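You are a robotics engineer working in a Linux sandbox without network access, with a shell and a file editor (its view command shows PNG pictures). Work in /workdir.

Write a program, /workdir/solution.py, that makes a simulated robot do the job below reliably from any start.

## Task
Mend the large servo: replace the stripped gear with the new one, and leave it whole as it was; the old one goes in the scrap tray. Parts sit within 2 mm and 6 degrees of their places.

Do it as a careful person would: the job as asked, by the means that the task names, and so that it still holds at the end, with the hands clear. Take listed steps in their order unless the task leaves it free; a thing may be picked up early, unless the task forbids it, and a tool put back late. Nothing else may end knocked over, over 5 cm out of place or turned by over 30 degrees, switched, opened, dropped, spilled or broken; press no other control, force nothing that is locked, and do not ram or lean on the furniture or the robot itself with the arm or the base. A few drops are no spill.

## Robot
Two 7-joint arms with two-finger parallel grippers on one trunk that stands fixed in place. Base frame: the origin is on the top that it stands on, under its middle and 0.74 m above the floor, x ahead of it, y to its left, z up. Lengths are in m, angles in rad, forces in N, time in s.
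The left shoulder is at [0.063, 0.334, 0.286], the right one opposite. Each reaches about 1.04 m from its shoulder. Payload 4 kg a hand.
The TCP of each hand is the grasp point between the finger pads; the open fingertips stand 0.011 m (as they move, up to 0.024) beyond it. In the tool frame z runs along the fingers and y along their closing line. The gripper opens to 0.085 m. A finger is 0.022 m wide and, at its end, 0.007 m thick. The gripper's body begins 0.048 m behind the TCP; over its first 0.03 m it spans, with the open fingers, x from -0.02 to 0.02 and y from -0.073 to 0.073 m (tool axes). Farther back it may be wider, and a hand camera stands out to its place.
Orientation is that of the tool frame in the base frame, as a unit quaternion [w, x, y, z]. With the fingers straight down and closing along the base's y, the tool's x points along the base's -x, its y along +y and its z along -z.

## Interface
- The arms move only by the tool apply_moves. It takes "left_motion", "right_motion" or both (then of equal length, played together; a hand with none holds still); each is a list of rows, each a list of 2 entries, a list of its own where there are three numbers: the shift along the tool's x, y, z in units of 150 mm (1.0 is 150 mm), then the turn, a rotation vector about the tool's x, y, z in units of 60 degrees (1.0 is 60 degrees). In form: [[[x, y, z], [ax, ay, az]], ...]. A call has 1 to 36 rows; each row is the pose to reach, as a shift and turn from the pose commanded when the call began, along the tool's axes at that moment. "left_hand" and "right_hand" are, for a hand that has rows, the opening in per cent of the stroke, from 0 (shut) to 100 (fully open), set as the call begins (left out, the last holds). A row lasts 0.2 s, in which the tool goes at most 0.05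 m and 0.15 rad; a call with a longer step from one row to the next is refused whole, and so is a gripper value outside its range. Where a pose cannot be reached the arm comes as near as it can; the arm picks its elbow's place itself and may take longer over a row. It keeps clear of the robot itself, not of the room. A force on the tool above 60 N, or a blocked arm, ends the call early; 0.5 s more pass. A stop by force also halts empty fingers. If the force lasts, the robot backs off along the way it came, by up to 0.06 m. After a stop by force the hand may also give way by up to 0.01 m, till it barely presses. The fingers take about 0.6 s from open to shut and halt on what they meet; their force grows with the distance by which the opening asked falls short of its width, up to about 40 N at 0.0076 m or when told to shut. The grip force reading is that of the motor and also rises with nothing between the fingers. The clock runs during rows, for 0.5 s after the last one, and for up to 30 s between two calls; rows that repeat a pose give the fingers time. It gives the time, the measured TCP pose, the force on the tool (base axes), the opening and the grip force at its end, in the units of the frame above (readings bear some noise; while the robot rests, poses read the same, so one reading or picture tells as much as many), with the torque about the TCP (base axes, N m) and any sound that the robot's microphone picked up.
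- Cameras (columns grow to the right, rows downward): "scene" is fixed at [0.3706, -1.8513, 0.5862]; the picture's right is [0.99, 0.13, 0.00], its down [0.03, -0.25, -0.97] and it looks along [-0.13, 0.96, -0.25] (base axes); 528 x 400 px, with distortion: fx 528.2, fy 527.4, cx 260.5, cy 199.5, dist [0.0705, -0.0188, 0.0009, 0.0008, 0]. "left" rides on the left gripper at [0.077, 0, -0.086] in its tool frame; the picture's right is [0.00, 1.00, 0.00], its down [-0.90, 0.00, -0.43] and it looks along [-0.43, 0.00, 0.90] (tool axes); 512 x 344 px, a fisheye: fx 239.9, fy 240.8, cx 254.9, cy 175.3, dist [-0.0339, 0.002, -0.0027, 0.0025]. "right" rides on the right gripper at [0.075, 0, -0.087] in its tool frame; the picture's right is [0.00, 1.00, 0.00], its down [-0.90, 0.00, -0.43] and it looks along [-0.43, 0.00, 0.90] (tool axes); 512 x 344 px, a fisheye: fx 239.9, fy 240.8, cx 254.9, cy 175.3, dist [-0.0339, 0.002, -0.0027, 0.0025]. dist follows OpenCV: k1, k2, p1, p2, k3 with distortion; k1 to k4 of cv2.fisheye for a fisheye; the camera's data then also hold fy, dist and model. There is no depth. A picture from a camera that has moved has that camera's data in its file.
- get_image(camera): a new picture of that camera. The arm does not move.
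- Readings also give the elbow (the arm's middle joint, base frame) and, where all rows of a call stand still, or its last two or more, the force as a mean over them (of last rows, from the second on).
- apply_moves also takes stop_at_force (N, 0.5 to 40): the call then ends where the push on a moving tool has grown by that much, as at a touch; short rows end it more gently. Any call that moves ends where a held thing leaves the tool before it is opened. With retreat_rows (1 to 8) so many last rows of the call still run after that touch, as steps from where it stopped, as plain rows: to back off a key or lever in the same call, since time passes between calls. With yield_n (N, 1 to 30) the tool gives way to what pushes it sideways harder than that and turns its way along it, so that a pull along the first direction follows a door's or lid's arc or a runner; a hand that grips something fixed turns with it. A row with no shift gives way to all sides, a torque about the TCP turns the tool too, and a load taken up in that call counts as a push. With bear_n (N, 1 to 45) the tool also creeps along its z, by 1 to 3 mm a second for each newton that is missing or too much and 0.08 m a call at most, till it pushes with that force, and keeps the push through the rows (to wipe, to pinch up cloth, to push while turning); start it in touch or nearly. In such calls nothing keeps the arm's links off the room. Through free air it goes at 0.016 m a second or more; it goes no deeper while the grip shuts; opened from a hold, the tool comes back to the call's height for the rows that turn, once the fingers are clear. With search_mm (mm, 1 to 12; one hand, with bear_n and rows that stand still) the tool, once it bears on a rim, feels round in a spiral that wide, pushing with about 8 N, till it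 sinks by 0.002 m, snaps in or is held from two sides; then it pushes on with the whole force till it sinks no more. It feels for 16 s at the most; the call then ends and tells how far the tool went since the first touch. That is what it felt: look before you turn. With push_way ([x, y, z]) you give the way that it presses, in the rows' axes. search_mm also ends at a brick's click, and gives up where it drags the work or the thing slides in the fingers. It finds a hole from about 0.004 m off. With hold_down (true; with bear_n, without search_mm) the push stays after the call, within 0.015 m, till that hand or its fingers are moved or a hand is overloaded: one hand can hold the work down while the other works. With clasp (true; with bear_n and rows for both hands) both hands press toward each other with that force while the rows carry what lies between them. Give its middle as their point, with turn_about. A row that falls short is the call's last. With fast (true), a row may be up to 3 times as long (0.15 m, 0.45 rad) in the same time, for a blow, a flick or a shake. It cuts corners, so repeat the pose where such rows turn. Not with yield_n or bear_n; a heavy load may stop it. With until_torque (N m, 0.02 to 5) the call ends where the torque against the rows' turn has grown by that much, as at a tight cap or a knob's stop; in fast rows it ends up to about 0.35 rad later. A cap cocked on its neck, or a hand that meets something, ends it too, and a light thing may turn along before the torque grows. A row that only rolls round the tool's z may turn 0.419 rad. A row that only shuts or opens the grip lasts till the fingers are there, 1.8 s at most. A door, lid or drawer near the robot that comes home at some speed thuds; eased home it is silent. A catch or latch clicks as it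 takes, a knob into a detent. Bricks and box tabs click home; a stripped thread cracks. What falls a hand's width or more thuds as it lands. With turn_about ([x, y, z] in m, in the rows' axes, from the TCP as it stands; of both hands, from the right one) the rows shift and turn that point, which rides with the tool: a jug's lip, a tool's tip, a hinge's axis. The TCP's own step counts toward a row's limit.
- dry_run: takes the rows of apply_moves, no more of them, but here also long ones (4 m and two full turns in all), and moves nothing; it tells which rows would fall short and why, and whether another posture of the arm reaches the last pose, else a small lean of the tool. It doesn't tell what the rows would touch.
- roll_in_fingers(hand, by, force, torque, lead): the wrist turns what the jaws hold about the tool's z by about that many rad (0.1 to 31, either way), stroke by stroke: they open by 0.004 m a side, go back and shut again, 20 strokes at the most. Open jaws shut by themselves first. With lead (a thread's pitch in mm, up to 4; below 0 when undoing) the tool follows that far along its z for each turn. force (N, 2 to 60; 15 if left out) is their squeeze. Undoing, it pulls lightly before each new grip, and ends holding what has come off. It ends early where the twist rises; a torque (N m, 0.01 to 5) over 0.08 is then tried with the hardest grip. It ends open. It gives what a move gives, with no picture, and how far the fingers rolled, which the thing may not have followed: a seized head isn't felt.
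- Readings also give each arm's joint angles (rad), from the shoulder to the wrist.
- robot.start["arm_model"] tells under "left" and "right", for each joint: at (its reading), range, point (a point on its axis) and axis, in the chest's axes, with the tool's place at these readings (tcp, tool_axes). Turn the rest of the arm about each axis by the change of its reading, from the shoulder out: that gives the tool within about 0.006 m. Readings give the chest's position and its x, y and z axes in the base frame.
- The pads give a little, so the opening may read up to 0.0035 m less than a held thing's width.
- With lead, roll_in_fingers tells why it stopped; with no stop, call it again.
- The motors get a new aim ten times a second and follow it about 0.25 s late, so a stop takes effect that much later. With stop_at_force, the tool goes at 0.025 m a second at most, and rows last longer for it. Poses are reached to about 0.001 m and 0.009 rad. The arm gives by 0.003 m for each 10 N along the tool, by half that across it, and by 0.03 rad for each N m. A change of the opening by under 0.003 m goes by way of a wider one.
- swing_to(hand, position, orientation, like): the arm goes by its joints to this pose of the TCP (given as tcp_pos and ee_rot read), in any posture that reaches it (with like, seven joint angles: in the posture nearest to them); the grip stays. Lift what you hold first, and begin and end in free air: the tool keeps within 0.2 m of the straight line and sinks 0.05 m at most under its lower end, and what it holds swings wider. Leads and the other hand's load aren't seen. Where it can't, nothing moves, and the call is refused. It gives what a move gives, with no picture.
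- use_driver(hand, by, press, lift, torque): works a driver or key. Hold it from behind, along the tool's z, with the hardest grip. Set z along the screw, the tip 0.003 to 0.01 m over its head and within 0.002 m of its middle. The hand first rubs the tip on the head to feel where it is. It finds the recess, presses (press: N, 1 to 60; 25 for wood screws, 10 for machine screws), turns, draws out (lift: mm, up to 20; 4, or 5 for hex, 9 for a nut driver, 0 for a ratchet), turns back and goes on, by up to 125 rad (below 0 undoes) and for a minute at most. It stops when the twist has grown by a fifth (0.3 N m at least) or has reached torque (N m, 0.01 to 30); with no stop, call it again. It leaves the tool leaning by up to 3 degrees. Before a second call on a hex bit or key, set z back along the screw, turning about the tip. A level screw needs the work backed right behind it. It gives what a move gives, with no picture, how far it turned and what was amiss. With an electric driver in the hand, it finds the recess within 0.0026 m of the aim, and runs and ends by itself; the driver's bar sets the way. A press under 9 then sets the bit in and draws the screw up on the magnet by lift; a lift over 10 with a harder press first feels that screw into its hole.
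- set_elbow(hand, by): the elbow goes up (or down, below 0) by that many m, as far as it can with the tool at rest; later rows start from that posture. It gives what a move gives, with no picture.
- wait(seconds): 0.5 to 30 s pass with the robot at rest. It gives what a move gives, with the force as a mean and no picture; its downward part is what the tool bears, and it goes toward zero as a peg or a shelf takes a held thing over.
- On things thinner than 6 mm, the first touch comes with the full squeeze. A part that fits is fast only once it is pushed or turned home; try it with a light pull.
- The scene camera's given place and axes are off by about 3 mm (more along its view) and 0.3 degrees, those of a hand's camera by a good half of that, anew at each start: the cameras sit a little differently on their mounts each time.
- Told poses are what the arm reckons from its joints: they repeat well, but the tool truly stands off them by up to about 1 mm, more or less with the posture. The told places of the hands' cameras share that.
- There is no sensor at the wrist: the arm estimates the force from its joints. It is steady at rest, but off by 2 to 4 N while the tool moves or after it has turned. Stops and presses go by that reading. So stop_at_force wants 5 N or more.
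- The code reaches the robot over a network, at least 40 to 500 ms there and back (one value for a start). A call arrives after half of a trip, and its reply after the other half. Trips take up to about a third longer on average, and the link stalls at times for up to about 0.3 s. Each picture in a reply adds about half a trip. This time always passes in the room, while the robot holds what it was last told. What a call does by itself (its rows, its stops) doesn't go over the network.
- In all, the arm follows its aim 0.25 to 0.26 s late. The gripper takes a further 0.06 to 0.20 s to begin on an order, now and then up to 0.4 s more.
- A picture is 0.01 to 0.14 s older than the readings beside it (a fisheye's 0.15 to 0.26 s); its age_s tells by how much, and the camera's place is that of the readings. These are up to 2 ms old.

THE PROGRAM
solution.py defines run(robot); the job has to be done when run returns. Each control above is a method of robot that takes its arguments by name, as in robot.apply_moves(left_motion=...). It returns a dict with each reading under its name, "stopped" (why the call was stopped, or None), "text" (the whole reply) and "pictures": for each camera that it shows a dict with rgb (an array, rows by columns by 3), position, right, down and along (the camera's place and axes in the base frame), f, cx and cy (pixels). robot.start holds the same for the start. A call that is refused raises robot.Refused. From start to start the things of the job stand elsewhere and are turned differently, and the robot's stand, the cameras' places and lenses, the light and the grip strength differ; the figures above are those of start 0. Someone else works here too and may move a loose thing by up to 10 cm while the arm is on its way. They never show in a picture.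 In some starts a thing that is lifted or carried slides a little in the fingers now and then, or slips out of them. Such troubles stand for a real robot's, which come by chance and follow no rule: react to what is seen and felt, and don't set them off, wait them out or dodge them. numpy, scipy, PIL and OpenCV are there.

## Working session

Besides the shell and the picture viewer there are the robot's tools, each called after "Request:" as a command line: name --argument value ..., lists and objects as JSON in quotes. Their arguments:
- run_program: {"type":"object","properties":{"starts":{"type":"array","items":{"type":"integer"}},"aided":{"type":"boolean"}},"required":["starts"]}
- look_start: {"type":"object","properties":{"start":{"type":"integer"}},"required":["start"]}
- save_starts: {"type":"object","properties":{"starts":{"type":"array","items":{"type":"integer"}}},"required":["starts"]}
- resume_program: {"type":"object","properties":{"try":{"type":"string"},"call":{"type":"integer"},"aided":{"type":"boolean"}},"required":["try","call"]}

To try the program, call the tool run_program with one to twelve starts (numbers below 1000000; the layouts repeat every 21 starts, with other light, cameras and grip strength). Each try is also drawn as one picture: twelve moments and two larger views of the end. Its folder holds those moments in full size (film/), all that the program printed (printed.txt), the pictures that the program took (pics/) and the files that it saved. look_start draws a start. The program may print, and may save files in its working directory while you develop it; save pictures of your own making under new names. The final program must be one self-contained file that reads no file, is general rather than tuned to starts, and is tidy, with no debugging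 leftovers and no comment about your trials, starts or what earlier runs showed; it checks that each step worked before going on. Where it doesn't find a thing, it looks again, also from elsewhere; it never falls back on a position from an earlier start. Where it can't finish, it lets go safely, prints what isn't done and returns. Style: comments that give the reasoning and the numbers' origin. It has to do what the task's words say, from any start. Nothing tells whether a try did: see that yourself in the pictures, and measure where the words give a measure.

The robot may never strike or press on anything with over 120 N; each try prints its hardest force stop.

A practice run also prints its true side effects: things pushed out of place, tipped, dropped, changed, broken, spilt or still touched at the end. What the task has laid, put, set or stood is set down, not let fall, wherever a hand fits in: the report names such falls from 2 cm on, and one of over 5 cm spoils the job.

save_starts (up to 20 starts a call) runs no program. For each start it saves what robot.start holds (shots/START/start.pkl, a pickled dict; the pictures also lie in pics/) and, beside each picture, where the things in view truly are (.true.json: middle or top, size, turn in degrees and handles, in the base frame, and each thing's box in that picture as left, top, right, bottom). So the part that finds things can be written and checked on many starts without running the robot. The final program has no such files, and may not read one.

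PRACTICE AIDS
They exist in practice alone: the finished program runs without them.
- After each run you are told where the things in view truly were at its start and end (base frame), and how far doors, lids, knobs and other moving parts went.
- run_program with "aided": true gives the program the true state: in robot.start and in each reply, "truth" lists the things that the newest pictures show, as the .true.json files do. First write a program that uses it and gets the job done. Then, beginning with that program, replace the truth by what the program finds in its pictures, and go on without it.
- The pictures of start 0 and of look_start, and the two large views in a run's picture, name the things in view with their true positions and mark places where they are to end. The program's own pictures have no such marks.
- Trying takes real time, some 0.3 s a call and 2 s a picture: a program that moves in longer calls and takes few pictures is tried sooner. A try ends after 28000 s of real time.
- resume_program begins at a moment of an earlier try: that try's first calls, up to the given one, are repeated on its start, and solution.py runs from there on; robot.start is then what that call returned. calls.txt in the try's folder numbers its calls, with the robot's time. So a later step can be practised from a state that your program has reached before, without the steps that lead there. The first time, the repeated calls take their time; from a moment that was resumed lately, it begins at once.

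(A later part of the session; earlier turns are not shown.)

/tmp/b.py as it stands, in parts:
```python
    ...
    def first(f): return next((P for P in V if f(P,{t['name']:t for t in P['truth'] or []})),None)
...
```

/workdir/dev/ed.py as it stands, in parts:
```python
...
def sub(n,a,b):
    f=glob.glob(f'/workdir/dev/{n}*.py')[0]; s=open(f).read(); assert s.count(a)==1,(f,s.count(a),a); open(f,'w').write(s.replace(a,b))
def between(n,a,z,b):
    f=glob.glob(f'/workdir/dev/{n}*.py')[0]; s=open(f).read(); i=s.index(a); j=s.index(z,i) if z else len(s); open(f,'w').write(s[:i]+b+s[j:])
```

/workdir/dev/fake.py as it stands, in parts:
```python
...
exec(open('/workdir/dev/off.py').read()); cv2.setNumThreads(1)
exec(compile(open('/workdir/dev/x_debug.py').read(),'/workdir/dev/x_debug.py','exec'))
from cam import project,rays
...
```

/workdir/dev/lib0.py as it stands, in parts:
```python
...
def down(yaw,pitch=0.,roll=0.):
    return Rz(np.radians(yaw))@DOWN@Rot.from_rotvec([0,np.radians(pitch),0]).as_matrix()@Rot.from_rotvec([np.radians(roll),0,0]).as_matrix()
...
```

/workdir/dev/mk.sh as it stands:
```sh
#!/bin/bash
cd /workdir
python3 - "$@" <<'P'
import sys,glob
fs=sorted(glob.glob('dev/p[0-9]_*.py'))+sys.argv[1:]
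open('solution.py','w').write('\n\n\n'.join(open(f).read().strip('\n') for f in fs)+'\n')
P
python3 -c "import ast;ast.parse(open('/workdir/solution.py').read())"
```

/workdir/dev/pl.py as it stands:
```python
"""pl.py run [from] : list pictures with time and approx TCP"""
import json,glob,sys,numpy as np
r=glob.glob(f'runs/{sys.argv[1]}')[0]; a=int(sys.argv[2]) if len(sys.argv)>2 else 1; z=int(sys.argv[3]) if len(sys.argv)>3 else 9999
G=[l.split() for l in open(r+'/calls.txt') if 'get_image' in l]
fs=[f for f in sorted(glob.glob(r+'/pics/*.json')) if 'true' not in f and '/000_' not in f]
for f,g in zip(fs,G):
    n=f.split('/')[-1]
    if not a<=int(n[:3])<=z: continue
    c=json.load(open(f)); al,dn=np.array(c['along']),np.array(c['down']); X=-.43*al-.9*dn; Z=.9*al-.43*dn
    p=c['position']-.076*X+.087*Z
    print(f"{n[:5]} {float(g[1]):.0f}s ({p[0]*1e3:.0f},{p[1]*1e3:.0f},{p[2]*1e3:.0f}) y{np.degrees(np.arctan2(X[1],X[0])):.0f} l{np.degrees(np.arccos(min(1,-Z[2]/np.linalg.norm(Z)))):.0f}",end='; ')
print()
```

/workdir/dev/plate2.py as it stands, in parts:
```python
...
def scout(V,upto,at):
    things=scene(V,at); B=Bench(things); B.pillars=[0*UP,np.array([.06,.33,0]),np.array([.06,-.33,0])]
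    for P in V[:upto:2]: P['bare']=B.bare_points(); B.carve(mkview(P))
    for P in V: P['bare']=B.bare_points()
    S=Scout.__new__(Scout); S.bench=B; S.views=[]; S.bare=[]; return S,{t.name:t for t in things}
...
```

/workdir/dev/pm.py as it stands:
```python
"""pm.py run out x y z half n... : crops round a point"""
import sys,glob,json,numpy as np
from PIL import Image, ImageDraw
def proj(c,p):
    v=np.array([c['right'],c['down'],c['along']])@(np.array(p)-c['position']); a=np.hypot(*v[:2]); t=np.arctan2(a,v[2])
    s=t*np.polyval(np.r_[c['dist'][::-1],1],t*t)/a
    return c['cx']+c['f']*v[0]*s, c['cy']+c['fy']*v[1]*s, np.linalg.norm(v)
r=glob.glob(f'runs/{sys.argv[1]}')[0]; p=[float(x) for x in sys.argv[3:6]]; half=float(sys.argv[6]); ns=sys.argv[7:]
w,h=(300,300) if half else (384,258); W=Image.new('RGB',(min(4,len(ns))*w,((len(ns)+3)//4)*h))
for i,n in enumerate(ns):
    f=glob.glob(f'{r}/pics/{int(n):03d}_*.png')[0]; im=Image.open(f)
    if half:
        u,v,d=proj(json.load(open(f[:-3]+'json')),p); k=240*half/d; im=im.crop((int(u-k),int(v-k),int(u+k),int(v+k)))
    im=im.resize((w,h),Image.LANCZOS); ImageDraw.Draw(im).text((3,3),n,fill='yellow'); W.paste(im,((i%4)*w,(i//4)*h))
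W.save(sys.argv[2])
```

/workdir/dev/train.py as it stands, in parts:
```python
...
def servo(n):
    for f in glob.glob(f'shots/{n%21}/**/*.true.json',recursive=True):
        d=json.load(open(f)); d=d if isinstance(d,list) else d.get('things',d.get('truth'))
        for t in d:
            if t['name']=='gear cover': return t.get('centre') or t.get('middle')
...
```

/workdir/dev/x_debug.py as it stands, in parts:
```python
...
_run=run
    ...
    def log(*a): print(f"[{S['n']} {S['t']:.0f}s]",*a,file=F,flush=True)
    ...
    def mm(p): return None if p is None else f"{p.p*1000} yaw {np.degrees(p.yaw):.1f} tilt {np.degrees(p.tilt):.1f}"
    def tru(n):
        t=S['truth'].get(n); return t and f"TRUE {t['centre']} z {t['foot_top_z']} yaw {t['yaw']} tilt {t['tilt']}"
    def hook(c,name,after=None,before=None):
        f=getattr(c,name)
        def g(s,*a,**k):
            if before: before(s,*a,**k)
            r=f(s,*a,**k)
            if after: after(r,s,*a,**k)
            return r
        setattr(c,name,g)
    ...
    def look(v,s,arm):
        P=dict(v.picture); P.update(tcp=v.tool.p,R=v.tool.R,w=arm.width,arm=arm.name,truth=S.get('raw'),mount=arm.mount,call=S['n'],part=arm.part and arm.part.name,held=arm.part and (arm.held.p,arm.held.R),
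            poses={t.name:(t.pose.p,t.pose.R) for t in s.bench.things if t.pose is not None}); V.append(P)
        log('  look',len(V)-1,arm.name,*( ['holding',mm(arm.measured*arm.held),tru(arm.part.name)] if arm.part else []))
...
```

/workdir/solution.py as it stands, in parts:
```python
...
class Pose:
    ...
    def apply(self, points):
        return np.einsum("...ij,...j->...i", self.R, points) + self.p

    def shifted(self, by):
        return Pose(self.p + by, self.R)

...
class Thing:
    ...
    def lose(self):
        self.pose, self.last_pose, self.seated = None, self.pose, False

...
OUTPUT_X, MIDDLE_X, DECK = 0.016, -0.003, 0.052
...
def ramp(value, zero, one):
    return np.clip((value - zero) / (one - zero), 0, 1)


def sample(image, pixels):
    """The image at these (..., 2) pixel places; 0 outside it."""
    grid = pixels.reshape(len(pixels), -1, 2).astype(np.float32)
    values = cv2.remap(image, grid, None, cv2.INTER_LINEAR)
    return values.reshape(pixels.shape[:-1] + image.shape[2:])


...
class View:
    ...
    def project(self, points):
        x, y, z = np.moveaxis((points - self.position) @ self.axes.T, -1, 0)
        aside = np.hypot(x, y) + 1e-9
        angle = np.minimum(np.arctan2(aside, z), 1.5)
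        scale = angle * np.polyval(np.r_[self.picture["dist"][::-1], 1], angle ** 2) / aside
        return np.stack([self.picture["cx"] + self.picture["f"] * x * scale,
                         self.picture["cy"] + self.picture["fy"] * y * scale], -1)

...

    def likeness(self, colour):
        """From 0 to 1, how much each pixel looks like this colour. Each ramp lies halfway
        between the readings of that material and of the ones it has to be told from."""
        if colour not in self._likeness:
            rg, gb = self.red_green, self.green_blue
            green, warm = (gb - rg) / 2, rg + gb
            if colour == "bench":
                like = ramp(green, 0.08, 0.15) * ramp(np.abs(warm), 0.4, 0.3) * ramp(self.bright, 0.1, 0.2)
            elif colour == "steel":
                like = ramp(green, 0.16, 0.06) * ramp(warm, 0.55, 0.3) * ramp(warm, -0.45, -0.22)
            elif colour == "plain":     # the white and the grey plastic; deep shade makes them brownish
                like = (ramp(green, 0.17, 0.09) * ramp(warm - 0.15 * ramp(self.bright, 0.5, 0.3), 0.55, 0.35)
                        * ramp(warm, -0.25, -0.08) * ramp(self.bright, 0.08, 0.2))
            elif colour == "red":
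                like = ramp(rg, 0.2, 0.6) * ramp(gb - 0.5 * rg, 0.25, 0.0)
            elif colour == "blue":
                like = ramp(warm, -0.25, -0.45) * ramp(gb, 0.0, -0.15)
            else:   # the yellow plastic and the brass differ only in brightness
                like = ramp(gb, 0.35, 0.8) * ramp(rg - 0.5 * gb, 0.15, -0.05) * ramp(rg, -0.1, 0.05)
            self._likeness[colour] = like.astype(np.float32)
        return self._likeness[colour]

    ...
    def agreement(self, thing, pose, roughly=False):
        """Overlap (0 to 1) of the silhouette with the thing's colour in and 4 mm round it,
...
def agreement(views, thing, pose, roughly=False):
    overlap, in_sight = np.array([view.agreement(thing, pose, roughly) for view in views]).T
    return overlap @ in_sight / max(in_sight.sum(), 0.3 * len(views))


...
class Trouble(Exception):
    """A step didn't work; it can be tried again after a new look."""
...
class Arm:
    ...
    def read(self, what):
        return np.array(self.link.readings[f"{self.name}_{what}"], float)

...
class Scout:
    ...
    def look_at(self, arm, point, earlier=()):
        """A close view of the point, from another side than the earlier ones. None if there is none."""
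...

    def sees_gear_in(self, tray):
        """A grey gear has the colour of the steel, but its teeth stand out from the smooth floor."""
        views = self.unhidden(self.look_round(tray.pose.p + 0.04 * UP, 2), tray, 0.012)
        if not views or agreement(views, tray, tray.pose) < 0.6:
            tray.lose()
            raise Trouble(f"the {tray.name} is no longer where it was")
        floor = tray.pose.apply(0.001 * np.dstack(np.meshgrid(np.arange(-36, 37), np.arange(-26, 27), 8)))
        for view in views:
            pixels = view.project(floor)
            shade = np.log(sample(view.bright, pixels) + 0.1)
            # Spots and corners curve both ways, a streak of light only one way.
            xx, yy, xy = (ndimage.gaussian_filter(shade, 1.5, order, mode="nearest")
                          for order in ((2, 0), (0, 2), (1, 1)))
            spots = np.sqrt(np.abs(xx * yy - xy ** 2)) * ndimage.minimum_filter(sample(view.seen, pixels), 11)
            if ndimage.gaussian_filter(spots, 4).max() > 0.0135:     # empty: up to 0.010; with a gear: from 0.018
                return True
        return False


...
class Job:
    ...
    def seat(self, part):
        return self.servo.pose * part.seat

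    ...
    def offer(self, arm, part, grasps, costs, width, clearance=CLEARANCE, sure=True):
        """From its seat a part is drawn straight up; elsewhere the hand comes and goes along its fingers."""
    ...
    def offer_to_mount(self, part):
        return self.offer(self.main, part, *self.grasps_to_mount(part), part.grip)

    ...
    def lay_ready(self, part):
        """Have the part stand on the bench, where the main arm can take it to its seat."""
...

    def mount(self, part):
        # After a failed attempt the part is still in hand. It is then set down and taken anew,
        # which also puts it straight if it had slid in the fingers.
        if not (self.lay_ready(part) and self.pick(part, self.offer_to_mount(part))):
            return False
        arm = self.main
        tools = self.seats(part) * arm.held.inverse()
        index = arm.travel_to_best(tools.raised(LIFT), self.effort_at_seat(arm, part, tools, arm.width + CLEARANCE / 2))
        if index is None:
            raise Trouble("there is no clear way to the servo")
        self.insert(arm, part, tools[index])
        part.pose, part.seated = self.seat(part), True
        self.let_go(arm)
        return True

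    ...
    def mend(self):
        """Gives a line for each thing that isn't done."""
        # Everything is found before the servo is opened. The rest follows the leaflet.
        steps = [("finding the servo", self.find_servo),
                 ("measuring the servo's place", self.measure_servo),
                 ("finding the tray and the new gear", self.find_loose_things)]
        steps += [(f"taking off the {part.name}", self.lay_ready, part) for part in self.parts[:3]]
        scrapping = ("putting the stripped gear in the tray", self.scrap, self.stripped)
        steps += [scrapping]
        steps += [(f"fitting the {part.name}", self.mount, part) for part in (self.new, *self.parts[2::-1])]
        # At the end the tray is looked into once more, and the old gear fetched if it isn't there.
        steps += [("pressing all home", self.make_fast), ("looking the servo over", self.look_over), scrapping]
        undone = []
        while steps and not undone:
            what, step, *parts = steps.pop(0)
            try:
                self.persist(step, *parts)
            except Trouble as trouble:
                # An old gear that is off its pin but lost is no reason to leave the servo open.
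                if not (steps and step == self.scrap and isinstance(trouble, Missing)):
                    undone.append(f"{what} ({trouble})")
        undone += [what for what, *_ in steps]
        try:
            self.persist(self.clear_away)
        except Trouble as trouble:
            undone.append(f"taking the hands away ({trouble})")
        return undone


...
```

```bash
cd /workdir && python3 dev/pl.py 045_start7000 380 600
```

```text
383_r 613s (176,30,141) y30 l0; 387_r 619s (178,30,141) y150 l0; 390_r 623s (158,19,139) y-150 l14; 395_r 639s (194,27,132) y68 l12; 409_r 665s (220,-101,81) y68 l0; 416_r 677s (177,29,130) y89 l0; 425_r 694s (75,156,79) y14 l0; 437_r 711s (110,119,155) y60 l0; 440_r 714s (145,99,95) y90 l0; 445_r 722s (144,100,95) y-30 l0; 450_r 732s (124,99,92) y-180 l14; 454_r 743s (160,85,77) y140 l17; 468_r 768s (59,139,156) y60 l0; 471_r 771s (84,148,95) y60 l0; 475_r 777s (84,150,96) y-30 l0; 482_r 788s (85,150,95) y180 l0; 485_r 793s (83,148,80) y-157 l0; 493_r 811s (175,14,158) y-15 l0; 524_r 924s (120,139,155) y0 l0; 527_r 926s (119,139,96) y0 l0; 532_r 933s (120,138,96) y120 l0; 537_r 940s (120,140,96) y-120 l0; 540_r 948s (121,138,79) y164 l0; 546_r 959s (178,13,158) y135 l1; 577_r 1065s (121,139,155) y120 l0; 580_r 1067s (120,139,95) y120 l0; 583_r 1072s (119,139,95) y30 l0; 587_r 1079s (119,140,95) y-60 l0; 590_r 1086s (119,139,79) y1 l0; 597_r 1097s (176,14,157) y-0 l0; 
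```

```bash
cd /workdir && python3 dev/pm.py 045_start7000 /tmp/g.png 0.177 0.02 0.07 0.05 383 387 390 395 409 416 425 437 440 445 450 454; grep -E "^\[(37[1-4]|44[5-9]|45[0-9]|49[3-9]|50[0-9]) " runs/045_start7000/log.txt | sed -E 's/ elb [0-9]+ q [-0-9. ]+/ /; s/ +/ /g; s/stopped in row.*as at a touch//; s/the right tool went since the first touch/went/' | cut -c1-260 | grep -v "slide<insert"; grep heard runs/045_start7000/log.txt | sed -E 's/^(\[[0-9]+ [0-9]+s\]).*heard/\1/' | cut -c1-50 | tr '\n' ';'
```

```text
[371 683s] r feel<insert<mount 15 [176.8 29.3 86.4] yaw 89.4 tilt 179.6 err [ 0.4 -0.5 -0. ] F [ 1.2 -0.8 1.9] w 36.0 stopped in row 10 (right hand): the force on the tool changed by as mu
[372 687s] r search<insert<mount 5 [177. 27.8 84.8] yaw 89.4 tilt 178.7 err [0. 0. 0.] F [ 1.1 -0.7 1.5] w 36.0 went: [-0.0002, -0.0019, -0.0012] heard: snap stopped in row 5 (right hand): it sank and bears again, or is held fro
[373 688s] r follow<set_fingers<let_go 3 [177. 27.8 84.7] yaw 89.4 tilt 178.7 err [ 0. 0. -0.1] F [1.3 0.6 0.7] w 46.1 
[374 690s] r follow<slide<back_off 4 [176.2 29.6 129.8] yaw 89.4 tilt 179.8 err [-0.4 -0.1 -0.1] F [ 1.2 -0.7 0.1] w 46.1 
[374 690s] STEP mount drive wheel cpu 64
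[445 817s] r feel<insert<mount 11 [176.4 14.1 103.9] yaw -14.9 tilt 179.6 err [-0.1 -0.2 -0. ] F [-0.8 -2.1 1.4] w 28.1 stopped in row 11 (right hand): the force on the tool changed by as mu
[446 835s] r search<insert<mount 5 [175.9 14.4 103.8] yaw -14.6 tilt 179.7 err [-0.6 0.1 -0.1] F [ 0.5 -4.6 7.1] w 28.1 went: [-0.0006, 0.0003, -0.0003]
[449 839s] r feel<insert<mount 4 [176.5 14.1 103.7] yaw -15.6 tilt 179.8 err [-0.9 0. -0. ] F [-0.1 -0.9 1.4] w 28.1 stopped in row 4 (right hand): the force on the tool changed by as muc
[450 857s] r search<insert<mount 5 [175.7 13.9 103.2] yaw -15.3 tilt 179.7 err [-1.7 -0.2 -0.5] F [ 3.1 -2.1 9. ] w 28.1 went: [-0.0008, -0.0004, -0.0003]
[453 861s] r feel<insert<mount 4 [177.4 14.3 103.4] yaw -15.3 tilt 179.8 err [-2.1 -0.5 -0. ] F [ 0.4 -0.7 1.1] w 28.1 stopped in row 4 (right hand): the force on the tool changed by as muc
[454 878s] r search<insert<mount 5 [176. 14.9 103.1] yaw -14.7 tilt 179.6 err [-3.5 0.1 -0.3] F [-0.7 -3.4 7.9] w 28.1 went: [-0.0013, 0.0007, -0.0004]
[457 883s] r feel<insert<mount 4 [176.6 14.2 103.2] yaw -15.5 tilt 179.7 err [ 0.3 0. -0. ] F [-0.1 -0.3 1. ] w 28.1 stopped in row 4 (right hand): the force on the tool changed by as muc
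[458 900s] r search<insert<mount 5 [176.6 13.5 102.8] yaw -16.6 tilt 179.5 err [ 0.3 -0.7 -0.4] F [4.1 1. 7.7] w 28.1 went: [0.0, -0.0006, -0.0001]
[459 902s] TROUBLE the drive wheel doesn't go home | []
[493 962s] r feel<insert<mount 8 [177.9 13.4 120.9] yaw 135.3 tilt 179.1 err [0.7 0.1 0.6] F [-1.8 -0.8 0.2] w 27.5 
[495 966s] r feel<insert<mount 11 [177.2 12.6 104.3] yaw 135.3 tilt 179.2 err [ 0.6 -0.5 -0. ] F [ 0.2 -1. 0.9] w 27.5 stopped in row 11 (right hand): the force on the tool changed by as mu
[496 976s] r search<insert<mount 5 [180.9 20.1 104.3] yaw 135.5 tilt 179.3 err [ 4.3 7. -0. ] F [-4.1 4.8 6.6] w 27.5 went: [0.0038, 0.0074, -0.0001]
[499 981s] r feel<insert<mount 4 [176.9 13.6 104.2] yaw 135.0 tilt 178.8 err [-0.1 -4. -0. ] F [0.5 0.1 0.6] w 27.5 stopped in row 4 (right hand): the force on the tool changed by as muc
[500 998s] r search<insert<mount 5 [176.4 13.3 104. ] yaw 133.7 tilt 178.9 err [-0.6 -4.3 -0.2] F [ 0.2 -2.6 10.4] w 27.5 went: [-0.0007, -0.0003, -0.0002]
[503 1002s] r feel<insert<mount 3 [177. 12.9 103.8] yaw 136.1 tilt 179.6 err [-1.7 -0.2 -0. ] F [-0.1 1.4 1.3] w 27.5 stopped in row 3 (right hand): the force on the tool changed by as muc
[504 1019s] r search<insert<mount 5 [177.5 12.5 103.4] yaw 135.0 tilt 179.7 err [-1.2 -0.6 -0.4] F [0.9 1.8 9.7] w 27.5 went: [0.0005, -0.0004, -0.0003]
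[507 1024s] r feel<insert<mount 3 [177.1 12.7 103.6] yaw 136.4 tilt 179.5 err [-2.1 -2.3 -0. ] F [0.7 0.6 1.1] w 27.5 stopped in row 3 (right hand): the force on the tool changed by as muc
[508 1041s] r search<insert<mount 5 [176.3 11.6 103.5] yaw 135.3 tilt 179.5 err [-2.9 -3.4 -0.1] F [ 1.7 1.5 10.6] w 27.5 went: [-0.001, -0.001, -0.0002]
[509 1042s] TROUBLE the drive wheel doesn't go home | []
[58 110s]: pop;[122 230s]: pop;[372 687s]: snap stopped in row 5 (right hand): it;
```

View /tmp/g.png

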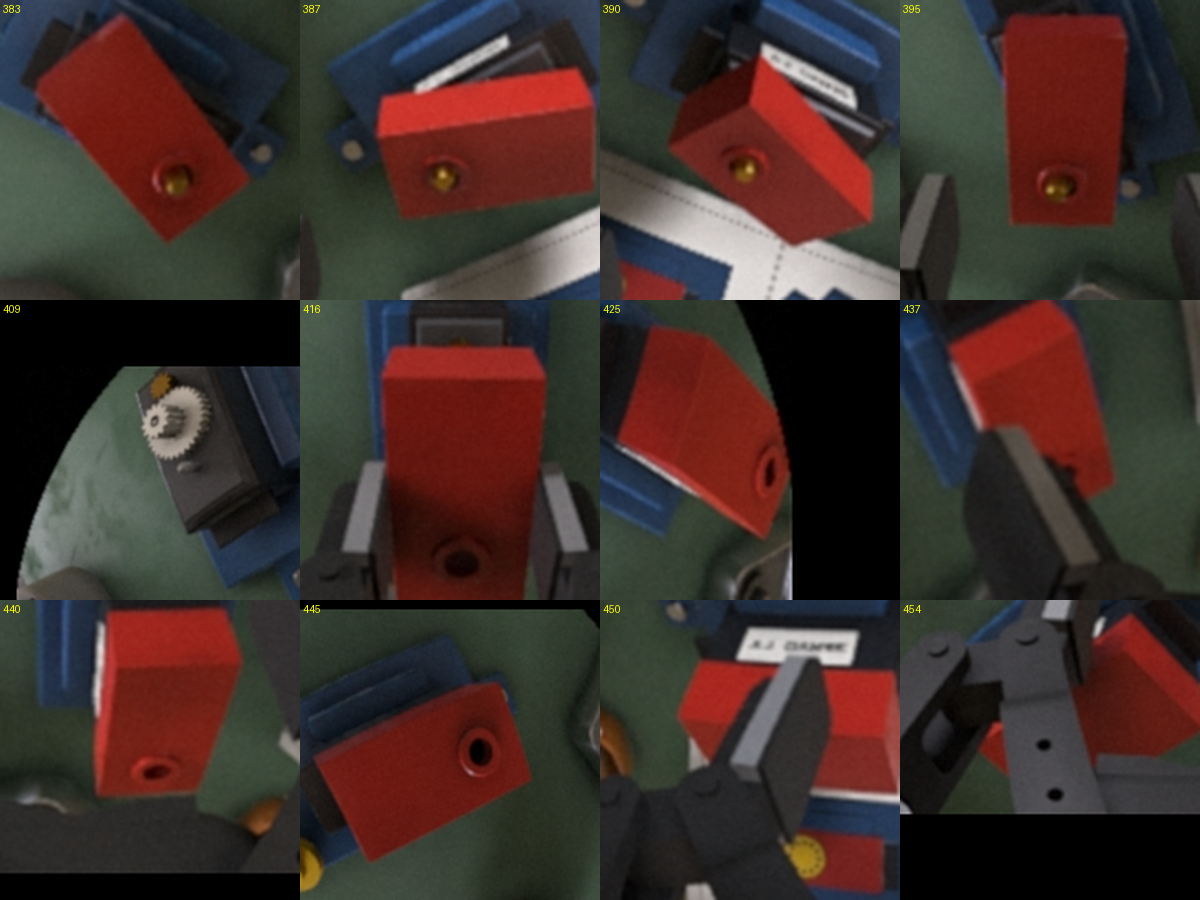

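```bash
cd /workdir && cat dev/ed.py; cat dev/x_debug.py; grep -n "def \|class " dev/fake.py | head -40
```

```text
import glob
def sub(n,a,b):
    f=glob.glob(f'/workdir/dev/{n}*.py')[0]; s=open(f).read(); assert s.count(a)==1,(f,s.count(a),a); open(f,'w').write(s.replace(a,b))
def between(n,a,z,b):
    f=glob.glob(f'/workdir/dev/{n}*.py')[0]; s=open(f).read(); i=s.index(a); j=s.index(z,i) if z else len(s); open(f,'w').write(s[:i]+b+s[j:])
import pickle as _pk, time as _tm, traceback as _tb, sys as _sys
_run=run
def run(robot):
    np.set_printoptions(precision=1,suppress=True,linewidth=250)
    F=open('log.txt','w'); V=[]; S=dict(n=0,truth={},t=0)
    def log(*a): print(f"[{S['n']} {S['t']:.0f}s]",*a,file=F,flush=True)
    globals()['log']=log
    class R:
        Refused=robot.Refused; start=robot.start
        def __getattr__(s,k):
            def call(**kw):
                o=getattr(robot,k)(**kw); S['n']+=1; S['t']=o.get('time',S['t'])
                if k=='get_image': S['truth']={t['name']:t for t in o.get('truth') or []}; S['raw']=o.get('truth')
                if k=='set_elbow': log('   set_elbow',o[kw['hand']+'_joint angles'],o[kw['hand']+'_tcp_pos'],[t[:200] for t in o['text'].split('\n') if not t.startswith(('left','right','chest','time'))])
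                return o
            return call
    def mm(p): return None if p is None else f"{p.p*1000} yaw {np.degrees(p.yaw):.1f} tilt {np.degrees(p.tilt):.1f}"
    def tru(n):
        t=S['truth'].get(n); return t and f"TRUE {t['centre']} z {t['foot_top_z']} yaw {t['yaw']} tilt {t['tilt']}"
    def hook(c,name,after=None,before=None):
        f=getattr(c,name)
        def g(s,*a,**k):
            if before: before(s,*a,**k)
            r=f(s,*a,**k)
            if after: after(r,s,*a,**k)
            return r
        setattr(c,name,g)
    def play(r,s,poses,opening=None,**o):
        fr=_sys._getframe(2); names=[]
        while fr and len(names)<3:
            if fr.f_code.co_name not in('g','_follow','travel_to_best'): names.append(fr.f_code.co_name)
            fr=fr.f_back
        e=np.linalg.norm(s.solve(s.measured[None])[1][0]-s.read('elbow'))
        ex=[t[:70] for t in s.link.readings['text'].split('\n') if t.startswith(('heard','the ','stopped'))]
        log('   ',s.name[0],'<'.join(names),len(poses),mm(s.measured),'err',(s.measured.p-s.pose.p)*1000,'F',s.read('wrist_force'),f'w {s.width*1000:.1f} elb {e*1000:.0f}','q',' '.join('%.2f'%q for q in s.read('joint angles')[[1,2,4,5,6]]),*ex)
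    hook(Arm,'_play',play)
    hook(Trouble,'__init__',before=lambda s,*a: log('TROUBLE',*a, '|', [t[:200] for t in J[0].link.readings['text'].split('\n') if not t.startswith(('left','right','chest','time'))]))
    J=[]; hook(Job,'__init__',lambda r,s,*a: J.append(s))
    def look(v,s,arm):
        P=dict(v.picture); P.update(tcp=v.tool.p,R=v.tool.R,w=arm.width,arm=arm.name,truth=S.get('raw'),mount=arm.mount,call=S['n'],part=arm.part and arm.part.name,held=arm.part and (arm.held.p,arm.held.R),
            poses={t.name:(t.pose.p,t.pose.R) for t in s.bench.things if t.pose is not None}); V.append(P)
        log('  look',len(V)-1,arm.name,*( ['holding',mm(arm.measured*arm.held),tru(arm.part.name)] if arm.part else []))
    hook(Scout,'look',look)
    BF=globals().setdefault('_BF',best_fit); cnt=[0]
    def bf(v,t,*a,**k):
        r=BF(v,t,*a,**k); cnt[0]=cnt[0]+1 if len(a)>3 else 0
        if len(a)<3 or cnt[0]==3: log('  best_fit',t.name,mm(r),f'match {agreement(v,t,r):.2f}',tru(t.name))
        return r
    globals()['best_fit']=bf
    hook(Scout,'confirm',lambda r,s,v,t,*a,**k: log('  confirm',t.name,r,mm(t.pose),'match %.2f sight %.2f'%s.unhidden(s.views[-1:],t,(t.pose or t.last_pose).apply(t.middle)[2])[0].agreement(t,t.pose or t.last_pose),tru(t.name)))
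    hook(Scout,'sees_gear_in',lambda r,s,t: log('  in_tray',r,tru('stripped gear')))
    RW=globals().setdefault('_RW',roundabout_way)
    def rw(a,b,*c):
        t=_tm.process_time(); r=RW(a,b,*c); log('  roundabout',r and len(r),f'{_tm.process_time()-t:.1f}s',a*100,b*100); return r
    globals()['roundabout_way']=rw
    hook(Arm,'_plan',lambda r,s,g,o: min(g.p[2],s.pose.p[2])<TALLEST<max(g.p[2],s.pose.p[2]) and log('  cross',r and (len(r)==3 and r[1][2]==max(r[0][2],r[2][2])),s.name,s.pose.p*1000,g.p*1000))
    hook(Arm,'refuses',lambda r,s,p: r and log('  refuses',mm(p),s.link.readings['text'][24:130]))
    hook(Scout,'find_servo',lambda r,s,t,*a: log('servo',mm(t.pose),tru('gear cover')))
    hook(Scout,'calibrate',lambda r,s,arm,t,*a: log('calibrated',arm.name,arm.mount*1000,mm(t.pose),tru('gear cover')))
    hook(Scout,'find_part',lambda r,s,t,*a,**k: log('found',t.name,mm(t.pose),tru(t.name)))
    hook(Job,'persist',before=lambda s,f,*p: log('STEP',f.__name__,*[q.name for q in p],f'cpu {_tm.process_time():.0f}'))
    hook(Job,'look_over',lambda r,s: log('  look_over',['%.2f'%agreement(s.scout.views[-1:],p,s.seat(p)) for p in s.parts[:2]],'pops',s.link.pops,'snaps',s.link.snaps,[(t['name'],t['centre'],t['foot_top_z'],t['tilt']) for t in S['raw'] or [] if t['name'] in [p.name for p in s.parts]]))
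    hook(Job,'insert',before=lambda s,a,p,g,*r: (s.scout.look(a),log('  insert',p.name,mm(g))))
    try: globals().get('_test',_run)(R())
    except BaseException: log(_tb.format_exc()); print(_tb.format_exc()[-600:])
    finally:
        log('END',f'cpu {_tm.process_time():.0f}'); _pk.dump(V,open('views.pkl','wb'))
7:def layout(n):
9:    def add(L):
18:class Fake:
19:    class Refused(Exception): pass
20:    def __init__(s,n,mode):
38:    def get_image(s,camera):
55:    def dry_run(s,**k): return dict(text="")
56:    def set_elbow(s,**k): return dict(s.st,text='')
57:    def floor(s,p):
59:    def gap(s,p):
62:    def settle(s,p):
68:    def apply_moves(s,**k):
112:def one(a):
```

```bash
cd /workdir && cat > /tmp/e.py <<'EOF'
exec(open('dev/ed.py').read())
sub('p3','''    def likeness(self, colour):
''','''    def against_deck(self, servo):
        """This view, with only white counting as plain: that is 2.5 times as bright as the servo's grey deck."""
        view = copy.copy(self)
        edges = np.array(list(itertools.product(np.linspace(-0.027, 0.027, 10), (-0.012, 0.012), [DECK])))
        deck = np.percentile(sample(self.bright, self.project(servo.pose.apply(edges))), 40) + 0.01
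        view._likeness = {"plain": self.likeness("plain") * ramp(self.bright / deck, 1.15, 1.5)}
        return view

    def likeness(self, colour):
''')
sub('p6','''    def sees_gear_in(self, tray):
''','''    def sees_seated(self, part, servo):
        """Whether the part shows in its seat. In doubt it is looked at from up to three sides."""
        views = []
        while len(views) < 3 and (view := self.look_at(self.arms[0], part.place, views)):
            views.append(view.against_deck(servo))
            if agreement(views, part, part.pose) > 0.6:
                return True
        return False

    def sees_gear_in(self, tray):
''')
between('p7','    def mount(self, part):','        arm = self.main\n        tools = self.seats','''    def mount(self, part, *beneath):
        """beneath: the parts that it goes over, from the top down. One that has come off goes back first."""
        if beneath and not beneath[0].seated:
            self.mount(*beneath)
            return False
        # After a failed attempt the part is still in hand. It is then set down and taken anew,
        # which also puts it straight if it had slid in the fingers.
        if not self.lay_ready(part):
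            return False
        # A gear that has slid far can feel home beside its pin, and a cover that is lifted askew takes one along.
        if beneath and not self.scout.sees_seated(beneath[0], self.servo):
            beneath[0].lose()
            raise Trouble(f"the {beneath[0].name} isn't seen in its place")
        if not self.pick(part, self.offer_to_mount(part)):
            return False
''')
sub('p7','''        steps += [(f"fitting the {part.name}", self.mount, part) for part in (self.new, *self.parts[2::-1])]
''','''        stack = [self.wheel, self.cover, self.output, self.new]
        steps += [(f"fitting the {stack[top].name}", self.mount, *stack[top:]) for top in (3, 2, 1, 0)]
''')
EOF
python3 /tmp/e.py
python3 - <<'EOF'
s=open('/workdir/dev/x_debug.py').read()
s=s.replace("    RW=globals()","    hook(Scout,'sees_seated',lambda r,s,t,sv: log('  sees_seated',t.name,r,len(V)-1,['%.2f'%agreement([v.against_deck(sv)],t,t.pose) for v in s.views[-1 if r else -3:]],tru(t.name)))\n    RW=globals()")
s=s.replace("(s.scout.look(a),log('  insert',p.name,mm(g)))","log('  insert',p.name,mm(g))")
open('/workdir/dev/x_debug.py','w').write(s)
EOF
cat > dev/x_slide.py <<'EOF'
def _test(robot):
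    # test build only: the first two times that a gear goes to its seat (once for the others) it isn't where the program believes
    rng=np.random.default_rng(int(abs(robot.start['pictures']['left']['f'])*1e6)%2**31)
    pick=Job.pick; N={}
    def p(s,part,offer):
        r=pick(s,part,offer)
        if r and _sys._getframe(1).f_code.co_name=='mount' and N.get(part.name,0)<2-part.snaps:
            N[part.name]=N.get(part.name,0)+1
            d=np.array([rng.choice([-1,1])*rng.uniform(.004,.009),0,rng.uniform(-.004,.001)])
            offer.arm.held=offer.arm.held.shifted(d); log('DROP slide',part.name,d*1000)
        return r
    Job.pick=p
    _run(robot)
EOF
bash dev/mk.sh dev/x_debug.py dev/x_slide.py; sed -n 38,54p dev/fake.py
```

```text
    def get_image(s,camera):
        P=dict(s.start['pictures'][camera]); T0=Arm(Link(s),camera,None).pose; T=s.A[camera].pose; D=T*T0.inverse()
        if camera not in s.ray: s.ray[camera]=rays(P,np.dstack(np.meshgrid(np.arange(512),np.arange(344)))).astype(np.float32)
        P['position']=D.apply(P['position'])
        for k in('right','down','along'): P[k]=D.R@P[k]
        Q=dict(P,position=P['position']+T.R@s.err[camera]); d=s.ray[camera]@D.R.T
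        X=s.servo.pose.inverse().apply(Q['position']+d*(-Q['position'][2]/np.minimum(d[...,2:],-1e-3)))
        im=np.where(((X[...,0]<.7)&(X[...,0]>-1.6)&(X[...,1]>-.243)&(X[...,1]<.47))[...,None],np.uint8([93,118,96]),np.uint8([90,70,50]))
        items=list(s.other)+[(t.pose.apply(p),COL[t.name] if t is not s.servo or i<3 else (30,30,30)) for t in(*s.parts,s.servo,s.tray) for i,p in enumerate(t.pieces[:5])]
        items=[(a,c,a[:,2].max()-(.03 if c==COL['scrap tray'] else 0)) for a,c in items]
        for t in s.parts:
            for x,z,dd,way in t._holes:
                if way*t.pose.axis@(Q['position']-t.pose.p)>0: items.append((t.pose.apply(cylinder(dd,z,z,x)),tuple(int(.3*c) for c in COL[t.name]),t.pose.apply(t.corners)[:,2].max()+1e-5))
        for pts,c,_ in sorted(items,key=lambda e:e[2]):
            if (unit(pts-Q['position'])@Q['along']).max()>.45: cv2.fillConvexPoly(im,cv2.convexHull(np.round(project(Q,pts)*16).astype(np.int32)),c,shift=4)
        P['rgb']=im
        return dict(text='',pictures={camera:P},truth=[dict(name=t.name,centre=t.pose.p.round(3).tolist(),foot_top_z='',yaw=round(np.degrees(t.pose.yaw)),tilt=round(np.degrees(t.pose.tilt))) for t in(*s.parts,s.tray)])
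```

Request:
run_program --starts '[7035,7036,7037,7040,7043,7045,7050,7054]' --aided true

```text
start 7035: the program ran to its end; ended at 1014 s after 506 calls; force stops 0; side effects: none; picture: runs/046_start7035/film.png
truly, at the start (base frame, m): gear cover middle [0.123, -0.23, 0.062], turned 90.0 degrees; drive wheel middle [0.123, -0.214, 0.086], turned 90.0 degrees; scrap top [0.262, -0.112, 0.004], turned 114.0 degrees; puzzle piece middle [0.223, -0.621, 0.009], turned 3.0 degrees; scrap tray middle [0.262, -0.112, 0.012], turned 114.0 degrees; puzzle piece middle [0.223, -0.718, 0.009], turned 179.0 degrees; gear holder middle [0.214, -0.41, 0.011], turned 84.0 degrees; puzzle piece middle [0.223, -0.815, 0.009], turned 87.0 degrees
truly, at the end (base frame, m): gear cover middle [0.123, -0.23, 0.062], turned 90.0 degrees; drive wheel middle [0.123, -0.215, 0.086], turned 90.0 degrees; stripped gear middle [0.264, -0.106, 0.012], turned 57.0 degrees; scrap top [0.264, -0.105, 0.004], turned 111.0 degrees; puzzle piece middle [0.223, -0.718, 0.009], turned 179.0 degrees; puzzle piece middle [0.083, -0.718, 0.009], turned -1.0 degrees; puzzle piece middle [0.223, -0.621, 0.009], turned 3.0 degrees; small dish middle [0.073, -0.62, 0.011], turned 90.0 degrees; puzzle piece middle [0.223, -0.815, 0.009], turned 87.0 degrees; puzzle piece middle [0.083, -0.815, 0.009], turned 92.0 degrees; gear holder middle [0.214, -0.41, 0.011], turned 84.0 degrees
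Trying again: the output gear isn't seen in its place.
Trying again: the output gear isn't seen in its place.
Trying again: the gear cover doesn't go home.
Trying again: the drive wheel doesn't go home.
The servo is mended, and the stripped gear lies in the scrap tray.

start 7036: the program ran to its end; ended at 1555 s after 969 calls; force stops 0; side effects: none; picture: runs/046_start7036/film.png
truly, at the start (base frame, m): new gear middle [0.161, 0.321, 0.008], turned 45.0 degrees; gear cover middle [0.177, 0.03, 0.062], turned -90.0 degrees; drive wheel middle [0.177, 0.014, 0.086], turned -90.0 degrees; scrap top [0.275, -0.013, 0.004], turned 92.0 degrees; leaflet middle [0.504, 0.001, 0.133], turned -94.0 degrees; scrap tray middle [0.275, -0.013, 0.012], turned 92.0 degrees; small dish middle [0.227, 0.42, 0.011], turned -90.0 degrees; trackball ball middle [0.238, -0.247, 0.025], turned 179.0 degrees; small dish middle [0.238, -0.247, 0.011], turned -84.0 degrees; puzzle piece middle [0.217, 0.518, 0.009], turned 179.0 degrees; puzzle piece middle [0.217, 0.615, 0.009], turned -88.0 degrees; gear holder middle [0.121, 0.147, 0.011], turned -121.0 degrees
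truly, at the end (base frame, m): new gear middle [0.177, 0.033, 0.06], turned -15.0 degrees; output gear middle [0.282, -0.121, 0.016], turned 43.0 degrees; gear cover middle [0.28, 0.199, 0.013], turned -91.0 degrees; drive wheel middle [0.28, 0.1, 0.008], turned -121.0 degrees; stripped gear middle [0.281, -0.036, 0.013], turned -151.0 degrees; scrap top [0.261, -0.017, 0.008], turned 65.0 degrees; position card middle [0.466, -0.435, 0.124], turned -90.0 degrees; puzzle piece middle [0.217, 0.615, 0.009], turned -88.0 degrees; puzzle piece middle [0.077, 0.615, 0.009], turned -93.0 degrees; puzzle piece middle [0.217, 0.518, 0.009], turned 179.0 degrees; puzzle piece middle [0.077, 0.518, 0.009], turned -1.0 degrees; puzzle piece middle [0.077, 0.421, 0.009], turned -177.0 degrees; small dish middle [0.227, 0.42, 0.011], turned -90.0 degrees; trackball ball middle [0.238, -0.247, 0.025], turned 179.0 degrees; small dish middle [0.238, -0.247, 0.011], turned -84.0 degrees
Trying again: the output gear isn't seen in its place.
Trying again: neither hand can get at the output gear.
Trying again: the fingers shut to 0.0 mm, which isn't the output gear.
Trying again: the fingers shut to 0.0 mm, which isn't the output gear.
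Trying again: the fingers shut to 0.0 mm, which isn't the output gear.
Trying again: the fingers shut to 3.0 mm, which isn't the output gear.
Trying again: the fingers shut to 0.0 mm, which isn't the output gear.
Trying again: the fingers shut to 0.0 mm, which isn't the output gear.
Trying again: the fingers shut to 0.0 mm, which isn't the output gear.
Trying again: the fingers shut to 0.0 mm, which isn't the output gear.
Trying again: the fingers shut to 3.0 mm, which isn't the output gear.
Trying again: the fingers shut to 0.0 mm, which isn't the output gear.
Trying again: the output gear is no longer where it was.
Trying again: the fingers shut to 0.0 mm, which isn't the output gear.
Trying again: the fingers shut to 0.0 mm, which isn't the output gear.
Trying again: the output gear slipped out of the fingers.
Trying again: the fingers shut to 0.0 mm, which isn't the output gear.
Trying again: the fingers shut to 0.0 mm, which isn't the output gear.
Not done: fitting the gear cover (the fingers shut to 0.0 mm, which isn't the output gear).
Not done: fitting the drive wheel.
Not done: pressing all home.
Not done: looking the servo over.
Not done: putting the stripped gear in the tray.

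start 7037: the program ran to its end; ended at 1136 s after 528 calls; force stops 0; side effects: none; picture: runs/046_start7037/film.png
truly, at the start (base frame, m): new gear middle [0.266, 0.554, 0.008], turned -84.0 degrees; gear cover middle [0.173, 0.52, 0.062], turned 90.0 degrees; drive wheel middle [0.173, 0.536, 0.086], turned 90.0 degrees; scrap top [0.093, 0.598, 0.004], turned 62.0 degrees; trackball ball middle [0.099, 0.749, 0.025], turned 16.0 degrees; small dish middle [0.099, 0.749, 0.011], turned 113.0 degrees; scrap tray middle [0.093, 0.598, 0.012], turned 62.0 degrees; puzzle piece middle [0.273, 0.032, 0.009], turned 179.0 degrees; puzzle piece middle [0.273, 0.129, 0.009], turned 3.0 degrees; puzzle piece middle [0.273, -0.065, 0.009], turned 87.0 degrees; puzzle piece middle [0.133, 0.032, 0.009], turned -1.0 degrees; position card middle [-0.116, 0.985, 0.124], turned 90.0 degrees; puzzle piece middle [0.133, -0.065, 0.009], turned 92.0 degrees; small dish middle [0.123, 0.13, 0.011], turned 90.0 degrees
truly, at the end (base frame, m): gear cover middle [0.173, 0.52, 0.062], turned 90.0 degrees; drive wheel middle [0.173, 0.536, 0.086], turned 86.0 degrees; stripped gear middle [0.094, 0.599, 0.012], turned 60.0 degrees; scrap top [0.093, 0.598, 0.004], turned 63.0 degrees; trackball ball middle [0.099, 0.749, 0.025], turned 16.0 degrees; small dish middle [0.099, 0.749, 0.011], turned 113.0 degrees; scrap tray middle [0.093, 0.598, 0.012], turned 63.0 degrees; leaflet middle [-0.119, 0.442, 0.133], turned 84.0 degrees; puzzle piece middle [0.273, -0.065, 0.009], turned 87.0 degrees
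Trying again: the output gear isn't seen in its place.
Trying again: the output gear isn't seen in its place.
Trying again: the gear cover doesn't go home.
The servo is mended, and the stripped gear lies in the scrap tray.

start 7040: the program ran to its end; ended at 874 s after 438 calls; force stops 0; side effects: none; picture: runs/046_start7040/film.png
truly, at the start (base frame, m): new gear middle [0.217, 0.014, 0.008], turned 166.0 degrees; gear cover middle [0.127, 0.03, 0.062], turned -90.0 degrees; drive wheel middle [0.127, 0.014, 0.086], turned -90.0 degrees; scrap top [0.099, -0.204, 0.004], turned -54.0 degrees; leaflet middle [0.429, 0.069, 0.133], turned -95.0 degrees; position card middle [0.416, -0.435, 0.124], turned -90.0 degrees; trackball ball middle [0.26, -0.085, 0.025], turned -173.0 degrees; small dish middle [0.26, -0.085, 0.011], turned -76.0 degrees
truly, at the end (base frame, m): new gear middle [0.127, 0.033, 0.06], turned 150.0 degrees; output gear middle [0.127, 0.014, 0.069], turned -75.0 degrees; gear cover middle [0.127, 0.03, 0.062], turned -90.0 degrees; drive wheel middle [0.127, 0.014, 0.086], turned -90.0 degrees; stripped gear middle [0.098, -0.204, 0.012], turned 30.0 degrees; scrap top [0.099, -0.204, 0.004], turned -54.0 degrees; position card middle [0.416, -0.435, 0.124], turned -90.0 degrees; puzzle piece middle [0.167, 0.615, 0.009], turned -88.0 degrees; puzzle piece middle [0.027, 0.615, 0.009], turned -93.0 degrees; puzzle piece middle [0.027, 0.518, 0.009], turned -1.0 degrees; small dish middle [0.177, 0.42, 0.011], turned -90.0 degrees; puzzle piece middle [0.027, 0.421, 0.009], turned -177.0 degrees
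Trying again: the output gear isn't seen in its place.
Trying again: the output gear isn't seen in its place.
Trying again: the gear cover doesn't go home.
The servo is mended, and the stripped gear lies in the scrap tray.

start 7043: the program ran to its end; ended at 806 s after 460 calls; force stops 0; side effects: none; picture: runs/046_start7043/film.png
truly, at the start (base frame, m): new gear middle [0.204, 0.071, 0.008], turned -47.0 degrees; gear cover middle [0.127, 0.03, 0.062], turned -90.0 degrees; drive wheel middle [0.127, 0.014, 0.086], turned -90.0 degrees; scrap top [0.11, -0.124, 0.004], turned -65.0 degrees; leaflet middle [0.446, 0.055, 0.133], turned -92.0 degrees; trackball ball middle [0.281, -0.053, 0.025], turned 150.0 degrees; position card middle [0.416, -0.435, 0.124], turned -90.0 degrees; small dish middle [0.281, -0.053, 0.011], turned -113.0 degrees; gear holder middle [0.13, 0.189, 0.011], turned -104.0 degrees; scrap tray middle [0.11, -0.124, 0.012], turned -65.0 degrees; small dish middle [0.177, 0.42, 0.011], turned -90.0 degrees
truly, at the end (base frame, m): new gear middle [0.127, 0.033, 0.06], turned -136.0 degrees; gear cover middle [0.127, 0.03, 0.062], turned -90.0 degrees; drive wheel middle [0.127, 0.014, 0.086], turned -90.0 degrees; stripped gear middle [0.109, -0.123, 0.012], turned -93.0 degrees; scrap top [0.11, -0.124, 0.004], turned -65.0 degrees; position card middle [0.416, -0.435, 0.124], turned -90.0 degrees; puzzle piece middle [0.167, 0.615, 0.009], turned -88.0 degrees; puzzle piece middle [0.027, 0.615, 0.009], turned -93.0 degrees; puzzle piece middle [0.167, 0.518, 0.009], turned 179.0 degrees; puzzle piece middle [0.027, 0.518, 0.009], turned -1.0 degrees; small dish middle [0.177, 0.42, 0.011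], turned -90.0 degrees; puzzle piece middle [0.027, 0.421, 0.009], turned -177.0 degrees
Trying again: the output gear isn't seen in its place.
Trying again: the output gear slipped out of the fingers.
Trying again: the output gear isn't seen in its place.
Trying again: the gear cover slipped out of the fingers.
The servo is mended, and the stripped gear lies in the scrap tray.

start 7045: the program ran to its end; ended at 904 s after 472 calls; force stops 0; side effects: none; picture: runs/046_start7045/film.png
truly, at the start (base frame, m): new gear middle [0.26, 0.147, 0.008], turned 53.0 degrees; gear cover middle [0.177, 0.03, 0.062], turned -90.0 degrees; drive wheel middle [0.177, 0.014, 0.086], turned -90.0 degrees; scrap top [0.182, -0.138, 0.004], turned -100.0 degrees; leaflet middle [0.453, 0.067, 0.133], turned -89.0 degrees; trackball ball middle [0.289, -0.137, 0.025], turned 155.0 degrees; small dish middle [0.289, -0.137, 0.011], turned -109.0 degrees; position card middle [0.466, -0.435, 0.124], turned -90.0 degrees; scrap tray middle [0.182, -0.138, 0.012], turned -100.0 degrees; gear holder middle [0.151, 0.186, 0.011], turned -123.0 degrees; small dish middle [0.227, 0.42, 0.011], turned -90.0 degrees
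truly, at the end (base frame, m): new gear middle [0.177, 0.033, 0.06], turned 76.0 degrees; gear cover middle [0.177, 0.03, 0.062], turned -90.0 degrees; drive wheel middle [0.177, 0.014, 0.086], turned -60.0 degrees; stripped gear middle [0.186, -0.118, 0.012], turned -90.0 degrees; scrap top [0.182, -0.138, 0.004], turned -100.0 degrees; position card middle [0.466, -0.435, 0.124], turned -90.0 degrees; puzzle piece middle [0.217, 0.615, 0.009], turned -88.0 degrees; puzzle piece middle [0.077, 0.615, 0.009], turned -93.0 degrees; puzzle piece middle [0.217, 0.518, 0.009], turned 179.0 degrees; puzzle piece middle [0.077, 0.518, 0.009], turned -1.0 degrees; puzzle piece middle [0.077, 0.421, 0.009], turned -177.0 degrees; small dish middle [0.227, 0.42, 0.011], turned -90.0 degrees
Trying again: the output gear isn't seen in its place.
Trying again: the output gear isn't seen in its place.
Trying again: the output gear is no longer where it was.
The servo is mended, and the stripped gear lies in the scrap tray.

start 7050: the program ran to its end; ended at 1140 s after 552 calls; force stops 0; side effects: none; picture: runs/046_start7050/film.png
truly, at the start (base frame, m): new gear middle [0.221, -0.402, 0.008], turned -168.0 degrees; gear cover middle [0.123, -0.23, 0.062], turned 90.0 degrees; drive wheel middle [0.123, -0.214, 0.086], turned 90.0 degrees; scrap top [0.225, -0.061, 0.004], turned 88.0 degrees; scrap tray middle [0.225, -0.061, 0.012], turned 88.0 degrees; puzzle piece middle [0.223, -0.621, 0.009], turned 3.0 degrees
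truly, at the end (base frame, m): gear cover middle [0.123, -0.23, 0.062], turned 89.0 degrees; drive wheel middle [0.123, -0.215, 0.086], turned 90.0 degrees; stripped gear middle [0.226, -0.061, 0.012], turned 60.0 degrees; scrap top [0.225, -0.061, 0.004], turned 88.0 degrees; puzzle piece middle [0.223, -0.718, 0.009], turned 179.0 degrees; puzzle piece middle [0.083, -0.718, 0.009], turned -1.0 degrees; puzzle piece middle [0.223, -0.621, 0.009], turned 3.0 degrees; small dish middle [0.073, -0.62, 0.011], turned 90.0 degrees; puzzle piece middle [0.223, -0.815, 0.009], turned 87.0 degrees; puzzle piece middle [0.083, -0.815, 0.009], turned 92.0 degrees
Trying again: the output gear isn't seen in its place.
Trying again: the output gear isn't seen in its place.
Trying again: the gear cover doesn't go home.
Trying again: the drive wheel doesn't go home.
The servo is mended, and the stripped gear lies in the scrap tray.

start 7054: the program ran to its end; ended at 843 s after 507 calls; force stops 0; side effects: none; picture: runs/046_start7054/film.png
truly, at the start (base frame, m): new gear middle [0.252, 0.128, 0.008], turned -12.0 degrees; gear cover middle [0.177, 0.08, 0.062], turned -90.0 degrees; drive wheel middle [0.177, 0.064, 0.086], turned -90.0 degrees; scrap top [0.127, -0.073, 0.004], turned -85.0 degrees; leaflet middle [0.486, 0.084, 0.133], turned -92.0 degrees; trackball ball middle [0.252, -0.093, 0.025], turned -177.0 degrees; small dish middle [0.252, -0.093, 0.011], turned -80.0 degrees; small dish middle [0.227, 0.47, 0.011], turned -90.0 degrees
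truly, at the end (base frame, m): new gear middle [0.177, 0.083, 0.06], turned 163.0 degrees; gear cover middle [0.24, 0.219, 0.013], turned -90.0 degrees; drive wheel middle [0.28, 0.06, 0.008], turned -91.0 degrees; stripped gear middle [0.126, -0.073, 0.012], turned -60.0 degrees; scrap top [0.127, -0.073, 0.004], turned -85.0 degrees; position card middle [0.466, -0.385, 0.124], turned -90.0 degrees; puzzle piece middle [0.217, 0.665, 0.009], turned -88.0 degrees; puzzle piece middle [0.077, 0.665, 0.009], turned -93.0 degrees; puzzle piece middle [0.217, 0.568, 0.009], turned 179.0 degrees; puzzle piece middle [0.077, 0.568, 0.009], turned -1.0 degrees; puzzle piece middle [0.077, 0.471, 0.009], turned -177.0 degrees; small dish middle [0.227, 0.47, 0.011], turned -90.0 degrees
Trying again: the output gear isn't seen in its place.
Trying again: the output gear isn't seen in its place.
Not done: fitting the gear cover (the output gear is nowhere to be seen).
Not done: fitting the drive wheel.
Not done: pressing all home.
Not done: looking the servo over.
Not done: putting the stripped gear in the tray.
```

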